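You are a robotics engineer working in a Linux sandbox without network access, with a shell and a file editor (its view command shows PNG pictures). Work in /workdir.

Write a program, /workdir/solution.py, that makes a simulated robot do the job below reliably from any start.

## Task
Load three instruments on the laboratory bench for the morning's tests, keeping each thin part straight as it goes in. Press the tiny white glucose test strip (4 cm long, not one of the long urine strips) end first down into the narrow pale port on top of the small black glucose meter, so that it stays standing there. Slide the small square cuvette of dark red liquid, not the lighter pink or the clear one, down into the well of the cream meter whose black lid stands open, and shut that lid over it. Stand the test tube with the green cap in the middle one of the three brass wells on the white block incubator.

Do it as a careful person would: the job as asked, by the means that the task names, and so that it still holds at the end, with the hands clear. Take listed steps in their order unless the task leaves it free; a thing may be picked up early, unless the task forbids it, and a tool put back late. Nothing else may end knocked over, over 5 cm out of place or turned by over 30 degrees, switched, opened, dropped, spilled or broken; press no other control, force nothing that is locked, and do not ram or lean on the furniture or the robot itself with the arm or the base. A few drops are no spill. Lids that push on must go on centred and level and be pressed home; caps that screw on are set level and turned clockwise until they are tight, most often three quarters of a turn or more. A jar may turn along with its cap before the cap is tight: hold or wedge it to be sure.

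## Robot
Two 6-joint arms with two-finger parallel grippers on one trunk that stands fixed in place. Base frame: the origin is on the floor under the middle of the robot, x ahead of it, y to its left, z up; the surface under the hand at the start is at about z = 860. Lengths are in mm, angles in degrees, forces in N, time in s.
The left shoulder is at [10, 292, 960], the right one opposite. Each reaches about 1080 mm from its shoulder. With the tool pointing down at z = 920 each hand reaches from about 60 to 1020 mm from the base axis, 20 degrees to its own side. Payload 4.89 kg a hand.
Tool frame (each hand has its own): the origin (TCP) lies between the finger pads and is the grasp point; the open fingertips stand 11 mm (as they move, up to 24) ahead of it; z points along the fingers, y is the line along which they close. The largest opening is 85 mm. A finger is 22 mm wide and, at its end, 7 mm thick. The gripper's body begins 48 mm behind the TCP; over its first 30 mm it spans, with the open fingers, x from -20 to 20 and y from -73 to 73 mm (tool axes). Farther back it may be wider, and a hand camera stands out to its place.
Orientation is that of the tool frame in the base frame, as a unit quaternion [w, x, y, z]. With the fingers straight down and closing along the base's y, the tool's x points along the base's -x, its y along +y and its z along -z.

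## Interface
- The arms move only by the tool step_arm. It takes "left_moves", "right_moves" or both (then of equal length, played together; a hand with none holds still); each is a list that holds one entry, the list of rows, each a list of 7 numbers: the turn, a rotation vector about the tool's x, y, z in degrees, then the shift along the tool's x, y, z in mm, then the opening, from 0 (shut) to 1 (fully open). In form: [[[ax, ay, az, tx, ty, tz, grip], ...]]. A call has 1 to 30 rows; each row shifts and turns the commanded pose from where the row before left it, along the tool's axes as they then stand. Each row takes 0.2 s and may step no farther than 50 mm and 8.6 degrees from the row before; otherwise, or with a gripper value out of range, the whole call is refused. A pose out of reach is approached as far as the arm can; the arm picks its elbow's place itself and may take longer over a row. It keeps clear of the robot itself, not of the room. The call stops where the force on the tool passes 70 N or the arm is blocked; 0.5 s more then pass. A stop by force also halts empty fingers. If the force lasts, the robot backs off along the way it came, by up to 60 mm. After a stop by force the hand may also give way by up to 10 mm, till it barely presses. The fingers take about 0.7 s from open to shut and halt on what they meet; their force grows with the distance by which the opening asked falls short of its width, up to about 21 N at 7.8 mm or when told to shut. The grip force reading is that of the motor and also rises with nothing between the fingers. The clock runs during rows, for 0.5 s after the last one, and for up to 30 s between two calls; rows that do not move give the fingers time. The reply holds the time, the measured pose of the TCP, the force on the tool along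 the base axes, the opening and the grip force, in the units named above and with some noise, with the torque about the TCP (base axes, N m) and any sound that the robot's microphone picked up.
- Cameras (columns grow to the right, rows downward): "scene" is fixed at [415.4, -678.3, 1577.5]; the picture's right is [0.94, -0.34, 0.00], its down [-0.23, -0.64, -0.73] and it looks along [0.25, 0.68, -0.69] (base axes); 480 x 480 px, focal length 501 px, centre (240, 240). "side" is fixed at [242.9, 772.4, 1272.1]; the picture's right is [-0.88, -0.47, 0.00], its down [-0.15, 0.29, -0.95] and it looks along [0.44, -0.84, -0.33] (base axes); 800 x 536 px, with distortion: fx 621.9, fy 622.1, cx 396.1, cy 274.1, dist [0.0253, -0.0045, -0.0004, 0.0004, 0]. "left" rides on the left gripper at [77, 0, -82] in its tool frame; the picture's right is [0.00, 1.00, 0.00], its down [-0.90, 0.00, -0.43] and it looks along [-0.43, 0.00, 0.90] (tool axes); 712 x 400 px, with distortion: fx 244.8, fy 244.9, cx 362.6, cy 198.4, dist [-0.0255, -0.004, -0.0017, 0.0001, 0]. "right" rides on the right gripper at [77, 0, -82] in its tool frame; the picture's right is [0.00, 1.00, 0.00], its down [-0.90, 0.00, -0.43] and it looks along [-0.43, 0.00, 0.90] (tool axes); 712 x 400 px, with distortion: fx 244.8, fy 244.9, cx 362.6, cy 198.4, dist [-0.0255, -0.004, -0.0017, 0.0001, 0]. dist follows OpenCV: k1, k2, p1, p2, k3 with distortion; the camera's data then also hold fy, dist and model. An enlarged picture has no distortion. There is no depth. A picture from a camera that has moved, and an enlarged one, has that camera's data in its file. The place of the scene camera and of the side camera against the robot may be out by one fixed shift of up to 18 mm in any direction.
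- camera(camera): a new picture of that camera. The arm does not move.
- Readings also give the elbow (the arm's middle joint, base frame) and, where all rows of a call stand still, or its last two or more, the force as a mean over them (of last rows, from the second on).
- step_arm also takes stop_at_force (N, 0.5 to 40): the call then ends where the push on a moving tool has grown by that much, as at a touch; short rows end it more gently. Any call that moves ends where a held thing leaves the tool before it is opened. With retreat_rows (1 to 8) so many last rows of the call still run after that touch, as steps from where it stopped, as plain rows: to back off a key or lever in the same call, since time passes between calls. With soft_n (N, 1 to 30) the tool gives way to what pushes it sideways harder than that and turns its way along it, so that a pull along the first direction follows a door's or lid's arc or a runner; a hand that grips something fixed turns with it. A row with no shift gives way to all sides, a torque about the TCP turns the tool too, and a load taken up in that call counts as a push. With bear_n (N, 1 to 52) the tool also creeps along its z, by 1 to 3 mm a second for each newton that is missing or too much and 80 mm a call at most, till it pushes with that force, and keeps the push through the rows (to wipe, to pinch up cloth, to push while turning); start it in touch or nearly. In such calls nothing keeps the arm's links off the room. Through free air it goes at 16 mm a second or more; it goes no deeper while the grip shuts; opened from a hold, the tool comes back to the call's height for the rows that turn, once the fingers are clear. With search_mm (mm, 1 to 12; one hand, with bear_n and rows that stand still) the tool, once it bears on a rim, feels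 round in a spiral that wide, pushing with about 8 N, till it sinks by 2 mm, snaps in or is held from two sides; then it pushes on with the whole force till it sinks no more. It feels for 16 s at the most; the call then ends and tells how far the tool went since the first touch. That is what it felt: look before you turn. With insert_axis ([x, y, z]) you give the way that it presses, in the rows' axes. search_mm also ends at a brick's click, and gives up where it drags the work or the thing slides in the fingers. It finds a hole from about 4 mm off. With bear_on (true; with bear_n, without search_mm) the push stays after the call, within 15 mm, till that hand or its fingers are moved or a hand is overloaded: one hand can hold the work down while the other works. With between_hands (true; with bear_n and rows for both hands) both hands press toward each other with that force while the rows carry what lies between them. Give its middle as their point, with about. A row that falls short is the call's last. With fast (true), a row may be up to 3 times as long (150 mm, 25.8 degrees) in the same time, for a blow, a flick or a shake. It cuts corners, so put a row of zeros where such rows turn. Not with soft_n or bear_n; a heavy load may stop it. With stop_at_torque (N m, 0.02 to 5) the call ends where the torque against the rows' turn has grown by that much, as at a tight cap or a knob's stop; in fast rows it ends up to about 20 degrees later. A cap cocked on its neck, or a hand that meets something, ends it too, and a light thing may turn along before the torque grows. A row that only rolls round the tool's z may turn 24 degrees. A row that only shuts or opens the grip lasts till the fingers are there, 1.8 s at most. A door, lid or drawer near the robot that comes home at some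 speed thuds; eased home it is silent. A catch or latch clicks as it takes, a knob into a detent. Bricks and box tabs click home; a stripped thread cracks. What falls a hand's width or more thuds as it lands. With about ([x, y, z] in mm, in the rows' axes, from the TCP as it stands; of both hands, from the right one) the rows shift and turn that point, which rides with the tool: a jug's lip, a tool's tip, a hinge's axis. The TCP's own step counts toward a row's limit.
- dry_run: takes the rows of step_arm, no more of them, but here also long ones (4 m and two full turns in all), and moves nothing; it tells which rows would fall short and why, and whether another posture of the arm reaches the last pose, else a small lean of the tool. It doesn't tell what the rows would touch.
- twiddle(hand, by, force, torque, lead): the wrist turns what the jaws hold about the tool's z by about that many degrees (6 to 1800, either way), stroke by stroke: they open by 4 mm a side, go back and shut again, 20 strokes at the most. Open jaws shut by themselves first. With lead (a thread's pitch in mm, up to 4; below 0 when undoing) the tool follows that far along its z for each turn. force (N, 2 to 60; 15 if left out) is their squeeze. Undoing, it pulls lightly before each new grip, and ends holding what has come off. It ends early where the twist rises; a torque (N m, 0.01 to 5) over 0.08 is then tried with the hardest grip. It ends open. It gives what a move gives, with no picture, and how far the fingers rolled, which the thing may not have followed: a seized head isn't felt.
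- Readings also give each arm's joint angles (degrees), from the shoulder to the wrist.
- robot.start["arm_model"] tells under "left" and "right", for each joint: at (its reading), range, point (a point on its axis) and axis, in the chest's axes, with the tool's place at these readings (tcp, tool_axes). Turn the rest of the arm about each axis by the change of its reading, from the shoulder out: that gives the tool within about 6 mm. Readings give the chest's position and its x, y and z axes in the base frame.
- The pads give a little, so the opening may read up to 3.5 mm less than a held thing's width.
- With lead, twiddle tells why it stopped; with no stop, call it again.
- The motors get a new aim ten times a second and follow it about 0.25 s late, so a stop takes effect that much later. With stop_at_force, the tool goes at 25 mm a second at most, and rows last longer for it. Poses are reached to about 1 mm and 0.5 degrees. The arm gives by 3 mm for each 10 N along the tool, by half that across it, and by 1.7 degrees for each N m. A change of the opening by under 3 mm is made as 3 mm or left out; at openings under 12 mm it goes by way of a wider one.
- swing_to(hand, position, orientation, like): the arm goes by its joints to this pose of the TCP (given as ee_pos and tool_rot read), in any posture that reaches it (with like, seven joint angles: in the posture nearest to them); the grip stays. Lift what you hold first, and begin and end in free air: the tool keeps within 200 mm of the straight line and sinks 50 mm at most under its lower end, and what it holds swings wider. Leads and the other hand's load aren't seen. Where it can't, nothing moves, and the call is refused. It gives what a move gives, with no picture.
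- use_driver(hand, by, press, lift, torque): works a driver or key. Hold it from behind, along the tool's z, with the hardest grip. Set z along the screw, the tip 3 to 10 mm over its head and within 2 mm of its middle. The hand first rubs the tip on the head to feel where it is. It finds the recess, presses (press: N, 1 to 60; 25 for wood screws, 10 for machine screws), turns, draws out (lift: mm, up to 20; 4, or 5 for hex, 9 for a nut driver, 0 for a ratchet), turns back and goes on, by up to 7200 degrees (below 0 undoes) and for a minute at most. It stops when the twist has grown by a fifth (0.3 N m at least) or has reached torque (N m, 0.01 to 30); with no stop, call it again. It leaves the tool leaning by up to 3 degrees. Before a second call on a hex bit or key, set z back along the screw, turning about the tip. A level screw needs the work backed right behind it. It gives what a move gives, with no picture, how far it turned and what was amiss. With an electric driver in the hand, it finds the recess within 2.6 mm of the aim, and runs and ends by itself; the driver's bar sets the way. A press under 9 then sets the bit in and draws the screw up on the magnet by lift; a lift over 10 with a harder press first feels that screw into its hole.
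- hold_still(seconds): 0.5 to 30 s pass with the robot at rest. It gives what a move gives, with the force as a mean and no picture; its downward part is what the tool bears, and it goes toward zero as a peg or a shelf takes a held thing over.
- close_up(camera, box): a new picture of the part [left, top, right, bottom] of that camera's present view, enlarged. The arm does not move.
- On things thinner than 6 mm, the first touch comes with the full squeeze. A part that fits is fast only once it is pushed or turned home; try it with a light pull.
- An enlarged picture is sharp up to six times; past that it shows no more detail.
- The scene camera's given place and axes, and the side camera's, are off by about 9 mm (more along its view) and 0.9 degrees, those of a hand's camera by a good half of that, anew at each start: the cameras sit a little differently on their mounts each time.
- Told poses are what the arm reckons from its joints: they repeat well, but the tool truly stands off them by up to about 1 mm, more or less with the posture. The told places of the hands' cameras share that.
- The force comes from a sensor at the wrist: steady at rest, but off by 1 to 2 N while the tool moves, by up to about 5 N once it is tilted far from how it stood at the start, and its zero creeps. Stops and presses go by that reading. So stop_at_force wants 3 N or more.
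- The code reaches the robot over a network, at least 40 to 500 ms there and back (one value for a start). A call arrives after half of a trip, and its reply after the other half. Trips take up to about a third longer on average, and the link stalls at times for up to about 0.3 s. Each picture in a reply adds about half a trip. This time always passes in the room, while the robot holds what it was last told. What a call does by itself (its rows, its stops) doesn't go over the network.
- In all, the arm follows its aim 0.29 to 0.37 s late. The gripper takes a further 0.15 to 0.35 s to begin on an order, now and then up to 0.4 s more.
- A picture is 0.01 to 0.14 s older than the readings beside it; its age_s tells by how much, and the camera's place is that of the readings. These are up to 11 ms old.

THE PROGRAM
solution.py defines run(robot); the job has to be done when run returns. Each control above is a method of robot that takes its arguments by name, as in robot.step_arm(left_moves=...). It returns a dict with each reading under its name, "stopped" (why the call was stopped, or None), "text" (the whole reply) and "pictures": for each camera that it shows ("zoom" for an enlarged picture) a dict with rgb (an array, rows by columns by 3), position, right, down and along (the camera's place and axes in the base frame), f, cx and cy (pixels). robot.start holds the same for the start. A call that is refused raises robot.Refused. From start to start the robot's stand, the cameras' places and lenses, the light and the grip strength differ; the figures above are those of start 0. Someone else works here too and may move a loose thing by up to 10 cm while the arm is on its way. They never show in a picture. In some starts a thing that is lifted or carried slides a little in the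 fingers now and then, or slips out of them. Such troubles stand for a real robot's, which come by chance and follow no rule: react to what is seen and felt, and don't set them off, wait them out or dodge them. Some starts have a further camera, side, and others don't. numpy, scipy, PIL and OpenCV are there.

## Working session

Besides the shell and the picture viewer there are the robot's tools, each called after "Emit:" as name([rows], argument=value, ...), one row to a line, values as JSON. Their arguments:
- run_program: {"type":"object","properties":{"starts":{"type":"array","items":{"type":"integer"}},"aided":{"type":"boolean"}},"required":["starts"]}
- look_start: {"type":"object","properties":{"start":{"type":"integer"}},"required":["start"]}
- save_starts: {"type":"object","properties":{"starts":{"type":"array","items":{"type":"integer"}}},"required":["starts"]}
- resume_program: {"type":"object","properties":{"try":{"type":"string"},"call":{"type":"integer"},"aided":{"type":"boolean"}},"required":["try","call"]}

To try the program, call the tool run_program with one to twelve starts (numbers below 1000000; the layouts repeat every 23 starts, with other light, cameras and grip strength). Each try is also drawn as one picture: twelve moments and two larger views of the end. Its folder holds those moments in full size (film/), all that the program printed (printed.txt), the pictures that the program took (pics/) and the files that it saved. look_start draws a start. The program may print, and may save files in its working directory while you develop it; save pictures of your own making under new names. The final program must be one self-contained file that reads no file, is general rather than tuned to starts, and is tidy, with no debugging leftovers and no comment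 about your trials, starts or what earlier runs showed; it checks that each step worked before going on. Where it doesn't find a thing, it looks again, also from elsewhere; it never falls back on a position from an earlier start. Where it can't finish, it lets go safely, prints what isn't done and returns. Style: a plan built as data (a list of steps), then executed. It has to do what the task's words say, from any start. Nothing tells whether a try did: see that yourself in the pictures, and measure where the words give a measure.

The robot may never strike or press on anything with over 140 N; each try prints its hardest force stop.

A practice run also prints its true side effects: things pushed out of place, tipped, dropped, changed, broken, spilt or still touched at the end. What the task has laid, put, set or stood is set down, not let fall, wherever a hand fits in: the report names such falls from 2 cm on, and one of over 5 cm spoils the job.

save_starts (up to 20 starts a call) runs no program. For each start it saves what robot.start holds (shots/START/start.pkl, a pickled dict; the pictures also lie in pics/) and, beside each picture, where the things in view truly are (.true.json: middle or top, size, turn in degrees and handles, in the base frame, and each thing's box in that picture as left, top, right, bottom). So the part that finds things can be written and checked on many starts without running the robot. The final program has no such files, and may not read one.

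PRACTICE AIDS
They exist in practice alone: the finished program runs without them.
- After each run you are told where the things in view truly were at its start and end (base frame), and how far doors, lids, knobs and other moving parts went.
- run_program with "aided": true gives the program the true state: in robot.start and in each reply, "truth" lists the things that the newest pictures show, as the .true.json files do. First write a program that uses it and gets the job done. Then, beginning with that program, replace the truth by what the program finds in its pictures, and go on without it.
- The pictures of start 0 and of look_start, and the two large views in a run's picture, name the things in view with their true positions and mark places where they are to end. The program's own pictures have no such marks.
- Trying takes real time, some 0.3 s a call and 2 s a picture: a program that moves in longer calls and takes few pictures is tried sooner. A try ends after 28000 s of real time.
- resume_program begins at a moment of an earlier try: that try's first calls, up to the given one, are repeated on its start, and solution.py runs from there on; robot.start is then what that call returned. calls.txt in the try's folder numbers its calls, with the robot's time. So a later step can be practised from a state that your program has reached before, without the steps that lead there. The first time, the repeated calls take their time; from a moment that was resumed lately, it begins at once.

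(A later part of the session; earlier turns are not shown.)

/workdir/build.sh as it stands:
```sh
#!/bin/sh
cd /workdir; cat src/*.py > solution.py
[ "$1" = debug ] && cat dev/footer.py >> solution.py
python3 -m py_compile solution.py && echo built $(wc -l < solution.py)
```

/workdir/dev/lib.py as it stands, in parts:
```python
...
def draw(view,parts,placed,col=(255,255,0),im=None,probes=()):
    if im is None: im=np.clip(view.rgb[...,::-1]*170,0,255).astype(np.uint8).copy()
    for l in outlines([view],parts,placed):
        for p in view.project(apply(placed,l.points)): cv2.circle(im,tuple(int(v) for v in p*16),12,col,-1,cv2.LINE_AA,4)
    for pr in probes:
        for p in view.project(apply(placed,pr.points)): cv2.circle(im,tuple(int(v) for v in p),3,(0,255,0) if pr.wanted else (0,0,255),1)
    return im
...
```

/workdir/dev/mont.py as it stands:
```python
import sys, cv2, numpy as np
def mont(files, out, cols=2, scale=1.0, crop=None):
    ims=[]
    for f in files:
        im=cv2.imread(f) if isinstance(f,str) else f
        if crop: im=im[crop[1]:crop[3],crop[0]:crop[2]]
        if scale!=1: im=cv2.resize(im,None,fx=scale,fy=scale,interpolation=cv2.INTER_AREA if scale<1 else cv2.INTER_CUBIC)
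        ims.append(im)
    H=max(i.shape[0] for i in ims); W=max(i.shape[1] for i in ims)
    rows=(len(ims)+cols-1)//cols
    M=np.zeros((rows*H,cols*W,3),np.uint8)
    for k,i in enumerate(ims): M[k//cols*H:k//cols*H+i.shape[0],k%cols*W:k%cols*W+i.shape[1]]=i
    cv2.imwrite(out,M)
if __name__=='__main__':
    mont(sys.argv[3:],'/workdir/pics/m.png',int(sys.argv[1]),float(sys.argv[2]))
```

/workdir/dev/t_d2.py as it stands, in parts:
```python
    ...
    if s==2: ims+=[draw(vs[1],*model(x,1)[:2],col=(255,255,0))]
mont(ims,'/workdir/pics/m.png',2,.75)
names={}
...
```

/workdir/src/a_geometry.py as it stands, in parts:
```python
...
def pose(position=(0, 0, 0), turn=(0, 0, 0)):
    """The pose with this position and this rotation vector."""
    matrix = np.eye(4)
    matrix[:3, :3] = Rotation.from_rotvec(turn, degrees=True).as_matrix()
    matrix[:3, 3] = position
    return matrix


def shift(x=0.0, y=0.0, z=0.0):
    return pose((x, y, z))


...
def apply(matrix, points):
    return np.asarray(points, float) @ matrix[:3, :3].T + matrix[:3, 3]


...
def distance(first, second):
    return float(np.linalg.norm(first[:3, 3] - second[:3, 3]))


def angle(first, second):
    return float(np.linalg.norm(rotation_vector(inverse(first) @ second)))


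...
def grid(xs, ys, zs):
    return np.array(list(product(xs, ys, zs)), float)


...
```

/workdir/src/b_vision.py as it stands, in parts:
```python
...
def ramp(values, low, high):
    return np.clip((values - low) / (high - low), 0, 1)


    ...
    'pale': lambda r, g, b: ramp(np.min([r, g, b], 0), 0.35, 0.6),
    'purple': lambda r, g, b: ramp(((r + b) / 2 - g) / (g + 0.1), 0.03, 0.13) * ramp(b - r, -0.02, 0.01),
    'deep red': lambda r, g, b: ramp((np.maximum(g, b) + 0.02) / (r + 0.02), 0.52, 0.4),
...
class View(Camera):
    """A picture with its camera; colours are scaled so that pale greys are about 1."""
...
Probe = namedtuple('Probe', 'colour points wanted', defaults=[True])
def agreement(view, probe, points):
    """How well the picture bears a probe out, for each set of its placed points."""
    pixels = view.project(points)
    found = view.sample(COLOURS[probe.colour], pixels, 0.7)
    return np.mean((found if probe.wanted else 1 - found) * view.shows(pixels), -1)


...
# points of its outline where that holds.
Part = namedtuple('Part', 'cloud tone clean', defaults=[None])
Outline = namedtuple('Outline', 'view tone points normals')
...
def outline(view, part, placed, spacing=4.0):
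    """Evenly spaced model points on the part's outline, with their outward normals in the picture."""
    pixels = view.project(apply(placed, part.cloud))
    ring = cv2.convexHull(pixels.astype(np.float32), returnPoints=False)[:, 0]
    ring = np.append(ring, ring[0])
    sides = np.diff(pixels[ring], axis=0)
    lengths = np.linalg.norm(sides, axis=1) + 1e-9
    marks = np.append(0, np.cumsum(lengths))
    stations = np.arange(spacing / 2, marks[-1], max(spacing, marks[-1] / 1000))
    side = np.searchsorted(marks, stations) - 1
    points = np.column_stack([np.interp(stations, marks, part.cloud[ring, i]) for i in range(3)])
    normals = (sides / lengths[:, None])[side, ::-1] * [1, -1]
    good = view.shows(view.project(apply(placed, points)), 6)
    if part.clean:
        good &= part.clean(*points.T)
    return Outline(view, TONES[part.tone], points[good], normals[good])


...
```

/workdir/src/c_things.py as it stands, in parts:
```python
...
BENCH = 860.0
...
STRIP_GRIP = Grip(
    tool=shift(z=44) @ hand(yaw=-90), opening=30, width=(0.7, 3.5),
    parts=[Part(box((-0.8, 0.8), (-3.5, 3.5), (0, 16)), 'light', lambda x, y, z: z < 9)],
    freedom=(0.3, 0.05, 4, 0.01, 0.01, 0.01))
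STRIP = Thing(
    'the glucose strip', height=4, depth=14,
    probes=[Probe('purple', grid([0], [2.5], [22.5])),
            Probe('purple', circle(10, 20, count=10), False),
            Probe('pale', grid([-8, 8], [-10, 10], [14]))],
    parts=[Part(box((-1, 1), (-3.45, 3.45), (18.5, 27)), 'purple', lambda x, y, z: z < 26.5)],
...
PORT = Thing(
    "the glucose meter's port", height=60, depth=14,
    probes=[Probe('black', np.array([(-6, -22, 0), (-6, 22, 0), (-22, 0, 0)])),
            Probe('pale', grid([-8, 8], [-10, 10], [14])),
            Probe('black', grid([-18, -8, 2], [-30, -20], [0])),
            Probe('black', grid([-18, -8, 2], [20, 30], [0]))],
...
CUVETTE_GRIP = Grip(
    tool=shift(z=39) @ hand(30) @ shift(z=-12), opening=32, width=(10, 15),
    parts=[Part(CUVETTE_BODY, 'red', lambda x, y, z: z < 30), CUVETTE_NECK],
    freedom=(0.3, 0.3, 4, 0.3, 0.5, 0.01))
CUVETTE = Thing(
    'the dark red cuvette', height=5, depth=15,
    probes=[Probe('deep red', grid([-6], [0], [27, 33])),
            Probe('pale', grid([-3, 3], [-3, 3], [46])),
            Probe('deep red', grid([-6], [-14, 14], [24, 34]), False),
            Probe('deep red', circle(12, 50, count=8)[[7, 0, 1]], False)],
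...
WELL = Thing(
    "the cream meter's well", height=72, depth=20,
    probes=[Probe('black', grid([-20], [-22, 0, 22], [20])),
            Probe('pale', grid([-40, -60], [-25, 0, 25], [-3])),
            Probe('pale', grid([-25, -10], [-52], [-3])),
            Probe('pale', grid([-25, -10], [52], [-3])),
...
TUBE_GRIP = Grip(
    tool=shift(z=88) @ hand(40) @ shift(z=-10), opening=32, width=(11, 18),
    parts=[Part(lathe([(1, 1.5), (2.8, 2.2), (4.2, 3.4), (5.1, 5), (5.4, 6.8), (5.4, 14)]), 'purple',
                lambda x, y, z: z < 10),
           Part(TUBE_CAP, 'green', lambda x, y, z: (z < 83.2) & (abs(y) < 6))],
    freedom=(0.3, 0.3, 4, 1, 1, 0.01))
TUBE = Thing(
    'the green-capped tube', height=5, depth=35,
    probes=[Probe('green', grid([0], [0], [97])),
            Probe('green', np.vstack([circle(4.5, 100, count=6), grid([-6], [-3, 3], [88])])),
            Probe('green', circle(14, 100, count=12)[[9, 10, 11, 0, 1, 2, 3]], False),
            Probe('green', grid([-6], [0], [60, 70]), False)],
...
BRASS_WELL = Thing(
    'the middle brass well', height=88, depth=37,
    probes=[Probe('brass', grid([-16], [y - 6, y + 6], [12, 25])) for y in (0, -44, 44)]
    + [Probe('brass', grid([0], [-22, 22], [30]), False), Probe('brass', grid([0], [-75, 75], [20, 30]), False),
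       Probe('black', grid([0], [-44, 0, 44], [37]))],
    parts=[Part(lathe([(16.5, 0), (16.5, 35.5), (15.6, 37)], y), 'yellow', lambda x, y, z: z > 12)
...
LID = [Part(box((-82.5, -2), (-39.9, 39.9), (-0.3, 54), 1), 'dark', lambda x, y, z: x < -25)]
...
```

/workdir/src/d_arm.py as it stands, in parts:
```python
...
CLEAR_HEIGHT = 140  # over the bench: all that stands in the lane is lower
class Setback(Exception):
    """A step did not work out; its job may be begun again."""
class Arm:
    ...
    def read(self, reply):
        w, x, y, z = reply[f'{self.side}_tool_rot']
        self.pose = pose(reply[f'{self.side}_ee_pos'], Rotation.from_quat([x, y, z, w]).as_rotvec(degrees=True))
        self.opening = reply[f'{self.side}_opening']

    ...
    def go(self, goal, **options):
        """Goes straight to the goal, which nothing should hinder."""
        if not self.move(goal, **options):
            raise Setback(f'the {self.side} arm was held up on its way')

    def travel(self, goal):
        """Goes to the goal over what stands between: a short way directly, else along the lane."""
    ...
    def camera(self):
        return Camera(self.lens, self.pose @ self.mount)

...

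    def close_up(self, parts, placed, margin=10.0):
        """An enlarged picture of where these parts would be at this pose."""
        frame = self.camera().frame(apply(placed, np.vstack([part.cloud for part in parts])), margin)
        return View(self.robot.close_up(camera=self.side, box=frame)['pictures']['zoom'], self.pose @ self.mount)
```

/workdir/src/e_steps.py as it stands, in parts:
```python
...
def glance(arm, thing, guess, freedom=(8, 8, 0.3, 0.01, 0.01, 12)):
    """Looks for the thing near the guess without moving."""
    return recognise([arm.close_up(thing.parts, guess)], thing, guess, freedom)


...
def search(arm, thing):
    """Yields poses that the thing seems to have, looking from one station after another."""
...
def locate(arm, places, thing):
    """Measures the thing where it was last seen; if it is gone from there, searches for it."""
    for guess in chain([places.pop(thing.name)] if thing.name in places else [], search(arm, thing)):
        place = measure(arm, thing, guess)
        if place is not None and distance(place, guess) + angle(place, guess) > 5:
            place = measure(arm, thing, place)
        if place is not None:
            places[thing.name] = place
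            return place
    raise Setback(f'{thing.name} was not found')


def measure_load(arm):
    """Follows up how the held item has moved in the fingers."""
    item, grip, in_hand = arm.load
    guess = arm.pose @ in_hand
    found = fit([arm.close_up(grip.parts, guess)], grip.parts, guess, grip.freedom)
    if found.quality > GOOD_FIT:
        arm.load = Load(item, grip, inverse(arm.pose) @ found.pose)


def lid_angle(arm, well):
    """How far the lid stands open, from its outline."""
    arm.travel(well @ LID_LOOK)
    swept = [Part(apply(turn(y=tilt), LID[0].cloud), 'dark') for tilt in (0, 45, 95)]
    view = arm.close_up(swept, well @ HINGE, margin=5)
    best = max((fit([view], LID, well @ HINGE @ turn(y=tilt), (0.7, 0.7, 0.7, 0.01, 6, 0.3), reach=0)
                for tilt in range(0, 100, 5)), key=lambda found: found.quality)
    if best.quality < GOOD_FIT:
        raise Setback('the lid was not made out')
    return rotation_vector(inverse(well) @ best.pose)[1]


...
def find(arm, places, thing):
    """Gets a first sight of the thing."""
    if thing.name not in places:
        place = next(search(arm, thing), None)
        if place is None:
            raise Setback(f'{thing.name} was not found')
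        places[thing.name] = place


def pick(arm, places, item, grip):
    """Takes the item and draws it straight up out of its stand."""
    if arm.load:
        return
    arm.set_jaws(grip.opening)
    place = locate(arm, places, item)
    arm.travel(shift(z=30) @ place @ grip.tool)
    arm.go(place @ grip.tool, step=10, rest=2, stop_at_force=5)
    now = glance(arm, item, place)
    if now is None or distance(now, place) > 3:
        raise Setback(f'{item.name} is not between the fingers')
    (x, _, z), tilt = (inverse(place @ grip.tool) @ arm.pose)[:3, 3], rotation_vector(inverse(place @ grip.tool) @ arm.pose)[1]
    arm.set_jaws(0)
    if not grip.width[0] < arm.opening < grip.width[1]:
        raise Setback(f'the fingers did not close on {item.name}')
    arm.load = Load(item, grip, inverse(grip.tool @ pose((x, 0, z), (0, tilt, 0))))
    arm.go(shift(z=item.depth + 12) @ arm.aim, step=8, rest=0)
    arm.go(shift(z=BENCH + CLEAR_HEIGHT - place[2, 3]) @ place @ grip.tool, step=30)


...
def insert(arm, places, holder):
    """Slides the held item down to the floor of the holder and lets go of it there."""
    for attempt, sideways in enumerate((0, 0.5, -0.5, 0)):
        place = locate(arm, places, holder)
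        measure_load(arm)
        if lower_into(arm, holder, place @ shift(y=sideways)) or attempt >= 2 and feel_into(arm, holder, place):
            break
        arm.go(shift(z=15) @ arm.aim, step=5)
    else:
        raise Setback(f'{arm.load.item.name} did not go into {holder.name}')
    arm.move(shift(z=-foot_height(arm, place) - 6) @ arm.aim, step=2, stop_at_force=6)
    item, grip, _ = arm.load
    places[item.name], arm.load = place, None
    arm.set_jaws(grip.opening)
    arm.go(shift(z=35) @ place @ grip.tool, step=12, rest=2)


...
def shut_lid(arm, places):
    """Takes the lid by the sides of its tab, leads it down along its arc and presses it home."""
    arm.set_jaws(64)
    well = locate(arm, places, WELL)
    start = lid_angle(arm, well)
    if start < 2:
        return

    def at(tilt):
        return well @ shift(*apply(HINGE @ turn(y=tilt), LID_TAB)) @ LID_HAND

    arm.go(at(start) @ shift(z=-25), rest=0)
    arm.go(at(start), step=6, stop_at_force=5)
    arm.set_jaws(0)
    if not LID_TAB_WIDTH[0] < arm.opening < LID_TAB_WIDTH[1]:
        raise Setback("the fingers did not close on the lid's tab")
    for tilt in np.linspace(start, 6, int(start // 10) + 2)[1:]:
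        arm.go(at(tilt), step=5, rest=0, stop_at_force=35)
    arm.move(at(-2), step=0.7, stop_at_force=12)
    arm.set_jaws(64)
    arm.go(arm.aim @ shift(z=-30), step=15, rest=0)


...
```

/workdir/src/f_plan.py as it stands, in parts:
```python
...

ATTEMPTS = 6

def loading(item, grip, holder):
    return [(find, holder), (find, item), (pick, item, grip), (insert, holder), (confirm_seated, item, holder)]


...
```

Emit:
run_program(starts=[1], aided=true)

```text
start 1: the program ran to its end; ended at 449 s after 563 calls; force stops 0; side effects: none; picture: runs/010_start1/film.png
truly, at the start (base frame, mm): glucose strip middle [640.0, -430.0, 884.0], turned -90.0 degrees; glucose meter strip port top [560.0, -470.0, 920.0], turned -90.0 degrees; sample cuvette middle [560.0, -110.0, 888.0], turned -90.0 degrees; haemoglobin meter cuvette well top [855.0, -130.0, 932.0], turned -90.0 degrees; haemoglobin meter lid middle [936.0, -130.0, 977.0], turned to 95.0 degrees (shut 0.0, open 95.0); reagent tube middle [550.0, 400.0, 915.0], turned -90.0 degrees; block incubator middle well top [855.0, 100.0, 948.0], turned -90.0 degrees; blood tube middle [530.0, 150.0, 915.0], turned -90.0 degrees; blood tube middle [570.0, 110.0, 915.0], turned -90.0 degrees; blood tube middle [530.0, 230.0, 915.0], turned -90.0 degrees; blood tube middle [570.0, 190.0, 915.0], turned -90.0 degrees; sponge middle [550.0, -280.0, 876.0]; sample rack middle [550.0, 170.0, 885.0], turned -90.0 degrees; sealed specimen pot middle [848.0, -291.0, 1357.0], turned -86.0 degrees; sealed specimen pot middle [848.0, -377.0, 1357.0], turned -85.0 degrees; glucose meter middle [545.0, -470.0, 897.0], turned -90.0 degrees
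truly, at the end (base frame, mm): glucose strip middle [608.0, -487.0, 863.0], turned -17.0 degrees; glucose meter strip port top [560.0, -470.0, 920.0], turned -90.0 degrees; sample cuvette middle [560.0, -110.0, 888.0], turned -90.0 degrees; haemoglobin meter cuvette well top [855.0, -130.0, 932.0], turned -90.0 degrees; haemoglobin meter lid middle [936.0, -130.0, 977.0], turned to 95.0 degrees (shut 0.0, open 95.0); reagent tube middle [550.0, 400.0, 915.0], turned -90.0 degrees; block incubator middle well top [855.0, 100.0, 948.0], turned -90.0 degrees; blood tube middle [530.0, 230.0, 915.0], turned -90.0 degrees; blood tube middle [530.0, 150.0, 915.0], turned -90.0 degrees; blood tube middle [570.0, 190.0, 915.0], turned -90.0 degrees; spore test vial middle [550.0, 360.0, 899.0], turned -90.0 degrees; sponge middle [550.0, -280.0, 876.0]; balance tube middle [550.0, 440.0, 915.0], turned -90.0 degrees; sample rack middle [550.0, 170.0, 885.0], turned -90.0 degrees; work rack middle [550.0, 380.0, 880.0], turned -90.0 degrees; control cuvette middle [560.0, -150.0, 888.0], turned -90.0 degrees
truly, parts that move: haemoglobin meter lid turns from 0 (shut) to 95 (open) degrees: 95 at the start, 95 to 95 on the way, 95 at the end; centrifuge timer dial turns from 0 (shut) to 120 (open) degrees: 0 at the start, 0 to 0 on the way, 0 at the end; label printer print key slides from 0 (shut) to 2 (open) mm: -0 at the start, -0 to -0 on the way, -0 at the end; label printer power switch turns from 0 (shut) to 24 (open) degrees: -0 at the start, -0 to -0 on the way, -0 at the end; urine strip reader power switch turns from 0 (shut) to 24 (open) degrees: -0 at the start, -0 to -0 on the way, -0 at the end; urine strip reader start key slides from 0 (shut) to 2 (open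) mm: -0 at the start, -0 to -0 on the way, -0 at the end; label printer lid turns from 0 (shut) to 95 (open) degrees: -0 at the start, -0 to -0 on the way, -0 at the end; haemoglobin meter zero key slides from 0 (shut) to 2 (open) mm: -0 at the start, -0 to -0 on the way, -0 at the end
Setback: the glucose strip slipped out of the fingers.
Setback: the glucose strip was not found.
Setback: the glucose strip was not found.
Setback: the glucose strip was not found.
Setback: the glucose strip was not found.
Setback: the glucose strip was not found.
Setback: the cream meter's well was not found.
Setback: the cream meter's well was not found.
Setback: the cream meter's well was not found.
Setback: the cream meter's well was not found.
Setback: the cream meter's well was not found.
Setback: the cream meter's well was not found.
Setback: the middle brass well was not found.
Setback: the middle brass well was not found.
Setback: the middle brass well was not found.
Setback: the middle brass well was not found.
Setback: the middle brass well was not found.
Setback: the middle brass well was not found.
Not done: press the strip into the glucose meter (the glucose strip was not found).
Not done: slide the cuvette into its meter (the cream meter's well was not found).
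Not done: shut the lid (could not slide the cuvette into its meter).
Not done: stand the tube in the incubator (the middle brass well was not found).
```

```bash
cd /workdir
ls runs/010_start1 | head; grep -n "STOP\|OK\|load\|lower" runs/010_start1/dev.txt | head -14; grep "r's well" runs/010_start1/dev.txt | head -3;  grep "rass well" runs/010_start1/dev.txt | head -3; sed -n 1,45p runs/010_start1/calls.txt | cut -c1-60 | tail -22
```

```text
calls.txt
dev.txt
film
film.png
fits.pkl
pics
printed.txt
solution.py
1:  13.8 #0 spot er's port 1 OK q 1.00 like [0.71] err [ 0.25 -0.32  0.02] yaw -0.1
2:  16.0 #1 spot ose strip 1 OK q 1.00 like [1.] err [ 0.24 -0.53 -0.  ] yaw 7.4
3:  23.4 #2 locate ose strip 1 OK q 1.00 like [1.] err [ 1.76 -0.02 -3.49] yaw 1.1
4:  26.7 #3 locate ose strip 2 OK q 0.85 like [1. 1.] err [-0.02 -0.28 -0.27] yaw -0.5
5:  29.9 #4 locate ose strip 1 OK q 1.00 like [1.] err [ 0.6  -0.49 -1.67] yaw -0.0
6:  34.9 #5 locate ose strip 2 OK q 1.00 like [1. 1.] err [ 0.07 -0.52 -0.69] yaw -0.9
7:  39.1 #6 pick ose strip 1 OK q 1.00 like [0.96] err [ 0.11 -0.46 -0.68] yaw -0.4
8:  46.1    call 36 STOP stopped in row 4 (right hand): the held thing left the tool; the commanded pose is now the measured one [564.2, -518.8, 1043.4] [0.4, -0.2, -0.2] 0.0 []
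9:  53.4 #7 spot er's port 1 OK q 1.00 like [0.7] err [0.33 0.07 0.03] yaw -0.0
121: 192.0 #119 spot ose strip 1 OK q 0.68 like [0.64] err [-26.49 565.2   21.01] yaw -31.9
 238.1 #148 spot er's well 1 no q 1.00 like [0.5] err [ 0.69 -0.09  0.06] yaw -0.0
 238.1 #149 spot er's well 1 no q 0.76 like [0.] err [25.23 -0.06  0.06] yaw 0.0
 238.1 #150 spot er's well 1 no q 0.31 like [0.33] err [69.71  3.21  0.01] yaw -19.6
 358.8 #268 spot rass well 1 no q 0.99 like [0.] err [ 0.92 -0.09 -0.4 ] yaw -0.0
 358.8 #269 spot rass well 1 no q 0.36 like [0.19] err [22.8  -6.03 -0.1 ] yaw -30.6
 361.7 #270 spot rass well 1 no q 1.00 like [0.18] err [ 0.55 -0.28  0.04] yaw -0.1
24 28.1 s step_arm
25 29.9 s step_arm
26 30.1 s close_up
27 32.6 s step_arm
28 34.9 s step_arm
29 35.0 s close_up
30 36.6 s step_arm
31 39.1 s step_arm
32 39.2 s close_up
33 41.2 s step_arm
34 42.8 s step_arm
35 44.6 s step_arm
36 46.1 s step_arm
37 47.9 s step_arm
38 49.7 s step_arm
39 53.4 s step_arm
40 53.5 s camera
41 53.9 s close_up
42 55.9 s step_arm
43 59.1 s step_arm
44 60.8 s step_arm
45 61.0 s close_up
```

```bash
cd /workdir; cat > dev/fits.py <<'EOF'
from lib import *
# fits.py run cols scale idx...
TH={t.name:t for t in(STRIP,PORT,CUVETTE,WELL,TUBE,BRASS_WELL)}
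ims=[]
for a in sys.argv[3:]:
    run,idx=a.split(':'); F=pickle.load(open(f'/workdir/runs/{run}/fits.pkl','rb'))
    for i in idx.split(','):
        e=F[int(i)]; tag=e['tag']
        if tag in TH: parts,pr=TH[tag].parts,TH[tag].probes
        elif tag=='lid': parts,pr=LID,()
        elif tag.startswith('load'): parts,pr={STRIP.name:STRIP_GRIP,CUVETTE.name:CUVETTE_GRIP,TUBE.name:TUBE_GRIP}[tag[5:]].parts,()
        else: parts,pr=e.get('parts',[]),e.get('probes',())
        for raw,pl in e['views']:
            v=View(raw,pl); im=draw(v,parts,e['pose'],probes=pr); cv2.putText(im,'#%s '%i+' '.join('%.2f'%agreement(v,p,apply(e['pose'],p.points)) for p in pr),(5,22),0,.7,(0,0,255),2); ims.append(im)
mont(ims,'/workdir/pics/m.png',int(sys.argv[1]),float(sys.argv[2]))
EOF
python3 dev/fits.py 3 .6 010_start1:7,119,148,268,270; ls runs/010_start1/pics | sed -n 1,40p | tr '\n' ' '
```

```text
000_left.json 000_left.png 000_right.json 000_right.png 000_scene.json 000_scene.png 000_side.json 000_side.png 003_zoom.json 003_zoom.png 004_zoom.json 004_zoom.png 006_zoom.json 006_zoom.png 009_zoom.json 009_zoom.png 010_zoom.json 010_zoom.png 012_zoom.json 012_zoom.png 014_right.json 014_right.png 015_zoom.json 015_zoom.png 018_right.json 018_right.png 019_zoom.json 019_zoom.png 024_zoom.json 024_zoom.png 027_zoom.json 027_zoom.png 031_zoom.json 031_zoom.png 035_zoom.json 035_zoom.png 039_zoom.json 039_zoom.png 049_right.json 049_right.png 
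```

View /workdir/pics/m.png

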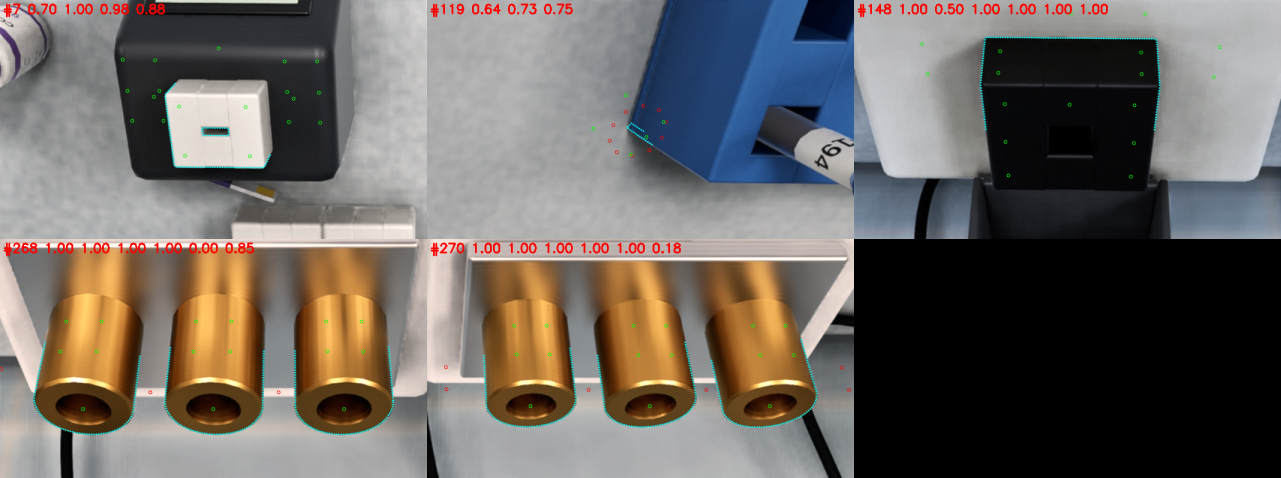

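```bash
cd /workdir; python3 - <<'EOF'
import re
def sub(f,a,b,n=1):
    s=open(f).read(); assert a in s,(f,a); open(f,'w').write(s.replace(a,b) if n==0 else s.replace(a,b,n))
sub('src/b_vision.py',"ramp(((r + b) / 2 - g) / (g + 0.1), 0.03, 0.13) * ramp(b - r, -0.02, 0.01),","(ramp(((r + b) / 2 - g) / (g + 0.1), 0.03, 0.13)\n                               * ramp(b - r, -0.02, 0.01) * ramp(r - g, -0.04, -0.01)),")
sub('src/c_things.py',""" Probe('brass', grid([0], [-75, 75], [20, 30]), False),
       Probe('black', grid([0], [-44, 0, 44], [37]))],""",""" Probe('brass', grid([0], [-70, 70], [20, 30]), False),
       Probe('brass', grid([34], [-44, 0, 44], [37]), False), Probe('brass', grid([12], [-44, 0, 44], [37]))],""")
sub('src/d_arm.py','''    def close_up(self, parts, placed, margin=10.0):
        """An enlarged picture of where these parts would be at this pose."""
        frame = self.camera().frame(apply(placed, np.vstack([part.cloud for part in parts])), margin)
''','''    def close_up(self, parts, placed, margin=10.0):
        """An enlarged picture of where these parts or probes would be at this pose."""
        frame = self.camera().frame(apply(placed, np.vstack([part.points for part in parts])), margin)
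''')
sub('src/b_vision.py',"'cloud tone clean'","'points tone clean'"); sub('src/b_vision.py',"part.cloud","part.points",0)
sub('src/e_steps.py',"LID[0].cloud","LID[0].points")
sub('src/e_steps.py',"arm.close_up(thing.parts, guess)","arm.close_up(thing.parts + thing.probes, guess, margin=8)",0)
sub('src/e_steps.py',"distance(place, guess) + angle(place, guess) > 5","distance(place, guess) + angle(place, guess) / 2 > 6")
sub('src/e_steps.py','''    """Gets a first sight of the thing."""
    if thing.name not in places:
        place = next(search(arm, thing), None)
        if place is None:
            raise Setback(f'{thing.name} was not found')
        places[thing.name] = place
''','''    """Measures the thing, unless its place is known."""
    if thing.name not in places:
        locate(arm, places, thing)
''')
sub('src/e_steps.py','''    arm.go(shift(z=BENCH + CLEAR_HEIGHT - place[2, 3]) @ place @ grip.tool, step=30)
''','')
sub('src/e_steps.py',"arm.go(shift(z=item.depth + 12) @ arm.aim, step=8, rest=0)","arm.go(shift(z=item.depth + 35) @ arm.aim, step=8, rest=0)")
sub('src/e_steps.py','''        place = locate(arm, places, holder)
        measure_load(arm)
''','''        place = approach(arm, places, holder)
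        measure_load(arm)
''')
sub('src/e_steps.py','''def measure_load(arm):''','''def approach(arm, places, thing):
    """Goes to the thing's last look and takes its pose from there; if it has moved, locates it anew."""
    if thing.name in places:
        arm.travel(places[thing.name] @ thing.looks[-1])
        place = glance(arm, thing, places[thing.name], (8, 8, 0.05, 0.01, 0.01, 3))
        if place is not None and distance(place, places[thing.name]) < 4:
            places[thing.name] = place
            return place
    return locate(arm, places, thing)


def measure_load(arm):''')
sub('src/e_steps.py',"    well = locate(arm, places, WELL)\n","    well = approach(arm, places, WELL)\n")
sub('src/f_plan.py',"[(find, holder), (find, item), (pick","[(find, holder), (pick")
sub('src/f_plan.py',"ATTEMPTS = 6","ATTEMPTS = 2")
EOF
cat > dev/sum.py <<'EOF'
import sys,glob,re
for d in sorted(glob.glob(f'/workdir/runs/{sys.argv[1]}_start*'),key=lambda d:int(d.split('start')[1])):
    L=open(d+'/dev.txt').read().split('\n'); out=[]
    for l in L:
        if 'left the tool' in l: out.append('SLIP'+re.search(r'\[.*?\]',l).group(0))
        elif 'blocked' in l or 'heard' in l: out.append(l[:7]+l[l.find('STOP'):][:150])
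        elif ' lower ' in l: out.append('L'+l.split('lower ')[1][0])
        elif ' load q' in l:
            m=re.search(r'q (\S+) moved \[(.*?)\]',l); out.append('ld(%s,%.1f)'%(m.group(1),float(m.group(2).split()[2])))
        elif ' lid ' in l: out.append('lid'+l.split('lid ')[1][:4])
    print(d.split('/')[-1],' '.join(out))
EOF
./build.sh debug
```

```text
built 900
```

Emit:
run_program(starts=[2,3,9], aided=true)

```text
start 2: the program ran to its end; ended at 357 s after 242 calls; force stops 0; side effects: none; picture: runs/011_start2/film.png
truly, at the start (base frame, mm): glucose strip middle [640.0, -380.0, 884.0], turned -90.0 degrees; glucose meter strip port top [560.0, -420.0, 920.0], turned -90.0 degrees; sample cuvette middle [560.0, -60.0, 888.0], turned -90.0 degrees; haemoglobin meter cuvette well top [855.0, -80.0, 932.0], turned -90.0 degrees; haemoglobin meter lid middle [936.0, -80.0, 977.0], turned to 95.0 degrees (shut 0.0, open 95.0); reagent tube middle [550.0, 450.0, 915.0], turned -90.0 degrees; block incubator middle well top [855.0, 150.0, 948.0], turned -90.0 degrees; sponge middle [550.0, -230.0, 876.0]; control cuvette middle [560.0, -100.0, 888.0], turned -90.0 degrees; strip canister middle [840.0, -165.0, 1382.0], turned -88.0 degrees; cuvette stand middle [560.0, -60.0, 870.0], turned -90.0 degrees; strip canister middle [839.0, -96.0, 1382.0], turned -79.0 degrees; haemoglobin meter read key middle [719.0, -125.0, 902.0], slid to -0.0 (shut 0.0, open 2.0); blank cuvette middle [560.0, -20.0, 888.0], turned -90.0 degrees; glucose meter middle [545.0, -420.0, 897.0], turned -90.0 degrees; label printer print key middle [750.0, -350.0, 937.0], slid to -0.0 (shut 0.0, open 2.0)
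truly, at the end (base frame, mm): glucose strip middle [639.0, -381.0, 884.0], turned -90.0 degrees; glucose meter strip port top [560.0, -420.0, 920.0], turned -90.0 degrees; sample cuvette middle [560.0, -60.0, 888.0], turned -90.0 degrees; haemoglobin meter cuvette well top [855.0, -80.0, 932.0], turned -90.0 degrees; haemoglobin meter lid middle [936.0, -80.0, 977.0], turned to 95.0 degrees (shut 0.0, open 95.0); reagent tube middle [853.0, 150.0, 998.0], turned -96.0 degrees; block incubator middle well top [855.0, 150.0, 948.0], turned -90.0 degrees; blood tube middle [530.0, 280.0, 915.0], turned -90.0 degrees; blood tube middle [530.0, 200.0, 915.0], turned -90.0 degrees; blood tube middle [570.0, 240.0, 915.0], turned -90.0 degrees; sample rack middle [550.0, 220.0, 885.0], turned -90.0 degrees; blood tube middle [570.0, 160.0, 915.0], turned -90.0 degrees; sponge middle [550.0, -230.0, 876.0]; spore test vial middle [550.0, 410.0, 899.0], turned -90.0 degrees; glucose meter middle [545.0, -420.0, 897.0], turned -90.0 degrees; centrifuge timer dial middle [658.0, 344.0, 932.0], turned to 0.0 degrees (shut 0.0, open 120.0)
truly, parts that move: haemoglobin meter lid turns from 0 (shut) to 95 (open) degrees: 95 at the start, 95 to 95 on the way, 95 at the end; haemoglobin meter read key slides from 0 (shut) to 2 (open) mm: -0 at the start, -0 to -0 on the way, -0 at the end; label printer print key slides from 0 (shut) to 2 (open) mm: -0 at the start, -0 to -0 on the way, -0 at the end; label printer power switch turns from 0 (shut) to 24 (open) degrees: -0 at the start, -0 to -0 on the way, -0 at the end; urine strip reader power switch turns from 0 (shut) to 24 (open) degrees: -0 at the start, -0 to -0 on the way, -0 at the end; urine strip reader start key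 slides from 0 (shut) to 2 (open) mm: -0 at the start, -0 to -0 on the way, -0 at the end; haemoglobin meter zero key slides from 0 (shut) to 2 (open) mm: -0 at the start, -0 to -0 on the way, -0 at the end; haemoglobin meter power switch turns from 0 (shut) to 24 (open) degrees: -0 at the start, -0 to -0 on the way, -0 at the end
Setback: the glucose meter's port was not found.
Setback: the glucose meter's port was not found.
Setback: the dark red cuvette is not between the fingers.
Setback: the dark red cuvette is not between the fingers.
Setback: the left arm was held up on its way.
Not done: press the strip into the glucose meter (the glucose meter's port was not found).
Not done: slide the cuvette into its meter (the dark red cuvette is not between the fingers).
Not done: shut the lid (could not slide the cuvette into its meter).

start 3: the program ran to its end; ended at 218 s after 139 calls; force stops 0; side effects: none; picture: runs/011_start3/film.png
truly, at the start (base frame, mm): glucose strip middle [690.0, -380.0, 884.0], turned -90.0 degrees; glucose meter strip port top [610.0, -420.0, 920.0], turned -90.0 degrees; sample cuvette middle [610.0, -60.0, 888.0], turned -90.0 degrees; haemoglobin meter cuvette well top [905.0, -80.0, 932.0], turned -90.0 degrees; haemoglobin meter lid middle [986.0, -80.0, 977.0], turned to 95.0 degrees (shut 0.0, open 95.0); reagent tube middle [600.0, 450.0, 915.0], turned -90.0 degrees; block incubator middle well top [905.0, 150.0, 948.0], turned -90.0 degrees; blood tube middle [580.0, 200.0, 915.0], turned -90.0 degrees; blood tube middle [620.0, 160.0, 915.0], turned -90.0 degrees; sponge middle [600.0, -230.0, 876.0]; blood tube middle [620.0, 240.0, 915.0], turned -90.0 degrees; blood tube middle [580.0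, 280.0, 915.0], turned -90.0 degrees; sample rack middle [600.0, 220.0, 885.0], turned -90.0 degrees; glucose meter middle [595.0, -420.0, 897.0], turned -90.0 degrees; control cuvette middle [610.0, -100.0, 888.0], turned -90.0 degrees; blank cuvette middle [610.0, -20.0, 888.0], turned -90.0 degrees
truly, at the end (base frame, mm): glucose strip middle [610.0, -420.0, 940.0], turned -90.0 degrees; glucose meter strip port top [610.0, -420.0, 920.0], turned -90.0 degrees; sample cuvette middle [610.0, -60.0, 888.0], turned -90.0 degrees; haemoglobin meter cuvette well top [905.0, -80.0, 932.0], turned -90.0 degrees; haemoglobin meter lid middle [986.0, -80.0, 977.0], turned to 95.0 degrees (shut 0.0, open 95.0); reagent tube middle [600.0, 450.0, 915.0], turned -90.0 degrees; block incubator middle well top [905.0, 150.0, 948.0], turned -90.0 degrees; blood tube middle [580.0, 280.0, 915.0], turned -90.0 degrees; blood tube middle [580.0, 200.0, 915.0], turned -90.0 degrees; blood tube middle [620.0, 240.0, 915.0], turned -90.0 degrees; sample rack middle [600.0, 220.0, 885.0], turned -90.0 degrees; blood tube middle [620.0, 160.0, 915.0], turned -90.0 degrees; sponge middle [600.0, -230.0, 876.0]; spore test vial middle [600.0, 410.0, 899.0], turned -90.0 degrees; glucose meter middle [595.0, -420.0, 897.0], turned -90.0 degrees; work rack middle [600.0, 430.0, 880.0], turned -90.0 degrees
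truly, parts that move: haemoglobin meter lid turns from 0 (shut) to 95 (open) degrees: 95 at the start, 95 to 95 on the way, 95 at the end; label printer power switch turns from 0 (shut) to 24 (open) degrees: -0 at the start, -0 to -0 on the way, -0 at the end; label printer print key slides from 0 (shut) to 2 (open) mm: -0 at the start, -0 to -0 on the way, -0 at the end; urine strip reader power switch turns from 0 (shut) to 24 (open) degrees: -0 at the start, -0 to -0 on the way, -0 at the end; urine strip reader start key slides from 0 (shut) to 2 (open) mm: -0 at the start, -0 to -0 on the way, -0 at the end; haemoglobin meter read key slides from 0 (shut) to 2 (open) mm: -0 at the start, -0 to -0 on the way, -0 at the end; haemoglobin meter zero key slides from 0 (shut) to 2 (open) mm: -0 at the start, -0 to -0 on the way, -0 at the end; haemoglobin meter power switch turns from 0 (shut) to 24 (open) degrees: -0 at the start, -0 to -0 on the way, -0 at the end
Setback: the dark red cuvette is not between the fingers.
Setback: the dark red cuvette is not between the fingers.
Setback: the green-capped tube is not between the fingers.
Setback: the green-capped tube is not between the fingers.
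Not done: slide the cuvette into its meter (the dark red cuvette is not between the fingers).
Not done: shut the lid (could not slide the cuvette into its meter).
Not done: stand the tube in the incubator (the green-capped tube is not between the fingers).

start 9: the program ran to its end; ended at 293 s after 231 calls; force stops 0; side effects: none; picture: runs/011_start9/film.png
truly, at the start (base frame, mm): glucose strip middle [690.0, -380.0, 884.0], turned -90.0 degrees; glucose meter strip port top [610.0, -420.0, 920.0], turned -90.0 degrees; sample cuvette middle [610.0, -60.0, 888.0], turned -90.0 degrees; haemoglobin meter cuvette well top [905.0, -80.0, 932.0], turned -90.0 degrees; haemoglobin meter lid middle [986.0, -80.0, 977.0], turned to 95.0 degrees (shut 0.0, open 95.0); reagent tube middle [600.0, 450.0, 915.0], turned -90.0 degrees; block incubator middle well top [905.0, 150.0, 948.0], turned -90.0 degrees; blood tube middle [580.0, 200.0, 915.0], turned -90.0 degrees; blood tube middle [620.0, 160.0, 915.0], turned -90.0 degrees; blood tube middle [620.0, 240.0, 915.0], turned -90.0 degrees; blood tube middle [580.0, 280.0, 915.0], turned -90.0 degrees; sample rack middle [600.0, 220.0, 885.0], turned -90.0 degrees; centrifuge timer dial middle [708.0, 344.0, 932.0], turned to 0.0 degrees (shut 0.0, open 120.0); block incubator power switch middle [767.0, 205.0, 910.0], turned to -0.0 degrees (shut 0.0, open 24.0); block incubator heat dial middle [768.0, 108.0, 919.0], turned to 0.0 degrees (shut 0.0, open 90.0); blank cuvette middle [610.0, -20.0, 888.0], turned -90.0 degrees
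truly, at the end (base frame, mm): glucose strip middle [696.0, -379.0, 894.0], turned -90.0 degrees; glucose meter strip port top [610.0, -420.0, 920.0], turned -90.0 degrees; sample cuvette middle [610.0, -60.0, 888.0], turned -90.0 degrees; haemoglobin meter cuvette well top [905.0, -80.0, 932.0], turned -90.0 degrees; haemoglobin meter lid middle [986.0, -80.0, 977.0], turned to 95.0 degrees (shut 0.0, open 95.0); reagent tube middle [600.0, 450.0, 915.0], turned -90.0 degrees; block incubator middle well top [905.0, 150.0, 948.0], turned -90.0 degrees; blood tube middle [580.0, 280.0, 915.0], turned -90.0 degrees; blood tube middle [580.0, 200.0, 915.0], turned -90.0 degrees; blood tube middle [620.0, 240.0, 915.0], turned -90.0 degrees; sample rack middle [600.0, 220.0, 885.0], turned -90.0 degrees; blood tube middle [620.0, 160.0, 915.0], turned -90.0 degrees; sponge middle [600.0, -230.0, 876.0]; spore test vial middle [600.0, 410.0, 899.0], turned -90.0 degrees; glucose meter middle [595.0, -420.0, 897.0], turned -90.0 degrees; work rack middle [600.0, 430.0, 880.0], turned -90.0 degrees
truly, parts that move: haemoglobin meter lid turns from 0 (shut) to 95 (open) degrees: 95 at the start, 95 to 95 on the way, 95 at the end; centrifuge timer dial turns from 0 (shut) to 120 (open) degrees: 0 at the start, 0 to 0 on the way, 0 at the end; block incubator power switch turns from 0 (shut) to 24 (open) degrees: -0 at the start, -0 to -0 on the way, -0 at the end; block incubator heat dial turns from 0 (shut) to 90 (open) degrees: 0 at the start, 0 to 0 on the way, 0 at the end; label printer power switch turns from 0 (shut) to 24 (open) degrees: -0 at the start, -0 to -0 on the way, -0 at the end; label printer print key slides from 0 (shut) to 2 (open) mm: -0 at the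 start, -0 to -0 on the way, -0 at the end; urine strip reader power switch turns from 0 (shut) to 24 (open) degrees: -0 at the start, -0 to -0 on the way, -0 at the end; urine strip reader start key slides from 0 (shut) to 2 (open) mm: -0 at the start, -0 to -0 on the way, -0 at the end
Setback: the glucose meter's port was not found.
Setback: the glucose meter's port was not found.
Setback: the dark red cuvette is not between the fingers.
Setback: the dark red cuvette is not between the fingers.
Setback: the green-capped tube is not between the fingers.
Setback: the green-capped tube is not between the fingers.
Not done: press the strip into the glucose meter (the glucose meter's port was not found).
Not done: slide the cuvette into its meter (the dark red cuvette is not between the fingers).
Not done: shut the lid (could not slide the cuvette into its meter).
Not done: stand the tube in the incubator (the green-capped tube is not between the fingers).
```

```bash
cd /workdir; head -5 runs/011_start9/dev.txt; grep -h "STOP\| pick \|load\|lower" runs/011_start{2,3,9}/dev.txt | cut -c1-210;  python3 dev/fits.py 3 .6 011_start9:0,1,2 011_start3:$(grep " pick " runs/011_start3/dev.txt | grep " no " | sed -n '1p;3p' | sed 's/.*#\([0-9]*\).*/\1/' | paste -sd,)
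```

```text
  14.3 #0 spot er's port 1 OK q 1.00 like [0.67] err [-0.02 -0.04  0.02] yaw -0.1
  20.0 #1 locate er's port 1 OK q 1.00 like [0.74] err [-0.3  -0.17  0.28] yaw 0.0
  22.2 #2 locate er's port 2 OK q 1.00 like [0.73 0.62] err [-0.35 -0.15  0.27] yaw 0.0
  29.6 #3 spot ose strip 1 OK q 1.00 like [1.] err [ 0.15  0.24 -0.  ] yaw 2.0
  35.3 #4 locate ose strip 1 OK q 1.00 like [1.] err [ 0.4  -0.41 -1.24] yaw -0.2
  48.1 #6 pick ose strip 1 OK q 1.00 like [0.93] err [-0.17 -0.14 -1.14] yaw -0.2
 185.8    call 147 STOP stopped in row 9 (right hand): the force on the tool changed by as much as was asked; the commanded pose now l [638.8, -379.3, 920.0] [-0.1, -0.3, 2.1] 1.6 []
 225.4 #83 pick d cuvette 1 no q 0.68 like [0.13] err [-0.58 -0.54  0.26] yaw -2.9
 240.4 #86 pick d cuvette 1 no q 1.00 like [0.16] err [-0.66 -0.8   0.16] yaw -6.5
 283.2 #94 pick pped tube 1 OK q 0.77 like [0.93] err [-0.79 -0.6  -0.78] yaw 3.5
 297.0 #96 load q 1.00 moved [ 0.08 -0.   -0.32  0.03 -0.4  -0.  ] err [ 0.18 -0.35 -0.59] tilt 0 open 15.6
 302.5 lower False [ 1.54 -0.36 34.39]
 305.9 #98 load q 0.97 moved [ 0.06 -0.01  0.15  0.02 -0.34 -0.  ] err [ 0.04 -0.29 -1.24] tilt 0 open 15.6
 311.5 lower False [ 0.66 -0.07 34.19]
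 314.9 #100 load q 0.97 moved [ 0.04 -0.01  0.09  0.01 -0.25 -0.  ] err [ 0.08 -0.51 -0.85] tilt 0 open 15.6
 320.4 lower False [ 0.92  0.07 34.47]
 343.9    call 235 STOP stopped in row 4 (left hand): the force on the tool changed by as much as was asked; the commanded pose now li [847.3, 150.2, 1044.1] [-0.2, -1.2, 0.7] 15.6 []
  49.6 #6 pick ose strip 1 OK q 1.00 like [0.85] err [-0.29 -1.37 -1.66] yaw -0.1
  57.9 #8 load q 0.71 moved [-0.01 -0.    1.97 -0.    0.   -0.  ] err [-0.57 -0.14  0.7 ] tilt 0 open 1.7
  63.5    call 40 STOP stopped in row 6 (right hand): the force on the tool changed by as much as was asked; the commanded pose now l [609.5, -421.3, 976.2] [-0.2, -0.2, 0.4] 1.7 []
  63.5 lower False [-0.33  0.03 15.66]
  66.9 #10 load q 0.71 moved [ 0.    0.   -0.01 -0.    0.   -0.  ] err [-0.07  0.17  0.89] tilt 0 open 1.7
  72.4    call 46 STOP stopped in row 6 (right hand): the force on the tool changed by as much as was asked; the commanded pose now l [610.3, -421.3, 976.1] [-0.2, -0.1, 0.5] 1.7 []
  72.4 lower False [ 0.34 -0.28 15.55]
  75.7 #12 load q 0.71 moved [-0.  0.  0. -0.  0. -0.] err [-0.17  0.27  0.89] tilt 0 open 1.7
  81.5    call 52 STOP stopped in row 6 (right hand): the force on the tool changed by as much as was asked; the commanded pose now l [609.7, -421.2, 976.2] [-0.1, 0.1, 0.1] 1.7 []
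  81.5 lower False [-0.09  0.29 15.64]
  86.7    call 53 STOP stopped in row 2 (right hand): it sank and bears again, or is held from two sides; the commanded pose is now t [610.4, -419.9, 962.2] [0.2, -0.1, 0.7] 1.7 []
  88.3    call 54 STOP stopped in row 3 (right hand): the force on the tool changed by as much as was asked; the commanded pose now l [610.4, -419.9, 962.2] [0.0, -0.1, 0.1] 1.7 []
 128.1 #21 pick d cuvette 1 no q 0.68 like [0.07] err [ 0.09 -1.04  0.52] yaw -5.5
 143.2 #24 pick d cuvette 1 no q 1.00 like [0.18] err [ 0.38 -0.48  0.57] yaw -1.8
 188.1 #32 pick pped tube 1 no q 0.58 like [0.9] err [-0.26 -0.12 -0.45] yaw 2.8
 209.8 #36 pick pped tube 1 no q 0.59 like [0.85] err [-0.4  -0.14 -0.41] yaw 2.0
  44.7 #6 pick ose strip 1 OK q 1.00 like [0.84] err [-0.33 -0.18 -0.35] yaw -0.5
 176.0    call 147 STOP stopped in row 9 (right hand): the force on the tool changed by as much as was asked; the commanded pose now l [689.3, -378.6, 920.8] [0.0, -0.1, 1.0] 1.6 []
 211.9 #75 pick d cuvette 1 no q 0.67 like [0.29] err [-2.61 -0.53  1.47] yaw -2.1
 225.4 #78 pick d cuvette 1 no q 0.67 like [0.4] err [-2.63  0.5   1.46] yaw 3.4
 266.2 #86 pick pped tube 1 no q 0.56 like [0.97] err [ 0.09 -0.35 -0.49] yaw 20.1
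 285.4 #90 pick pped tube 1 no q 0.48 like [0.97] err [-0.34  0.12 -0.55] yaw 13.7
```

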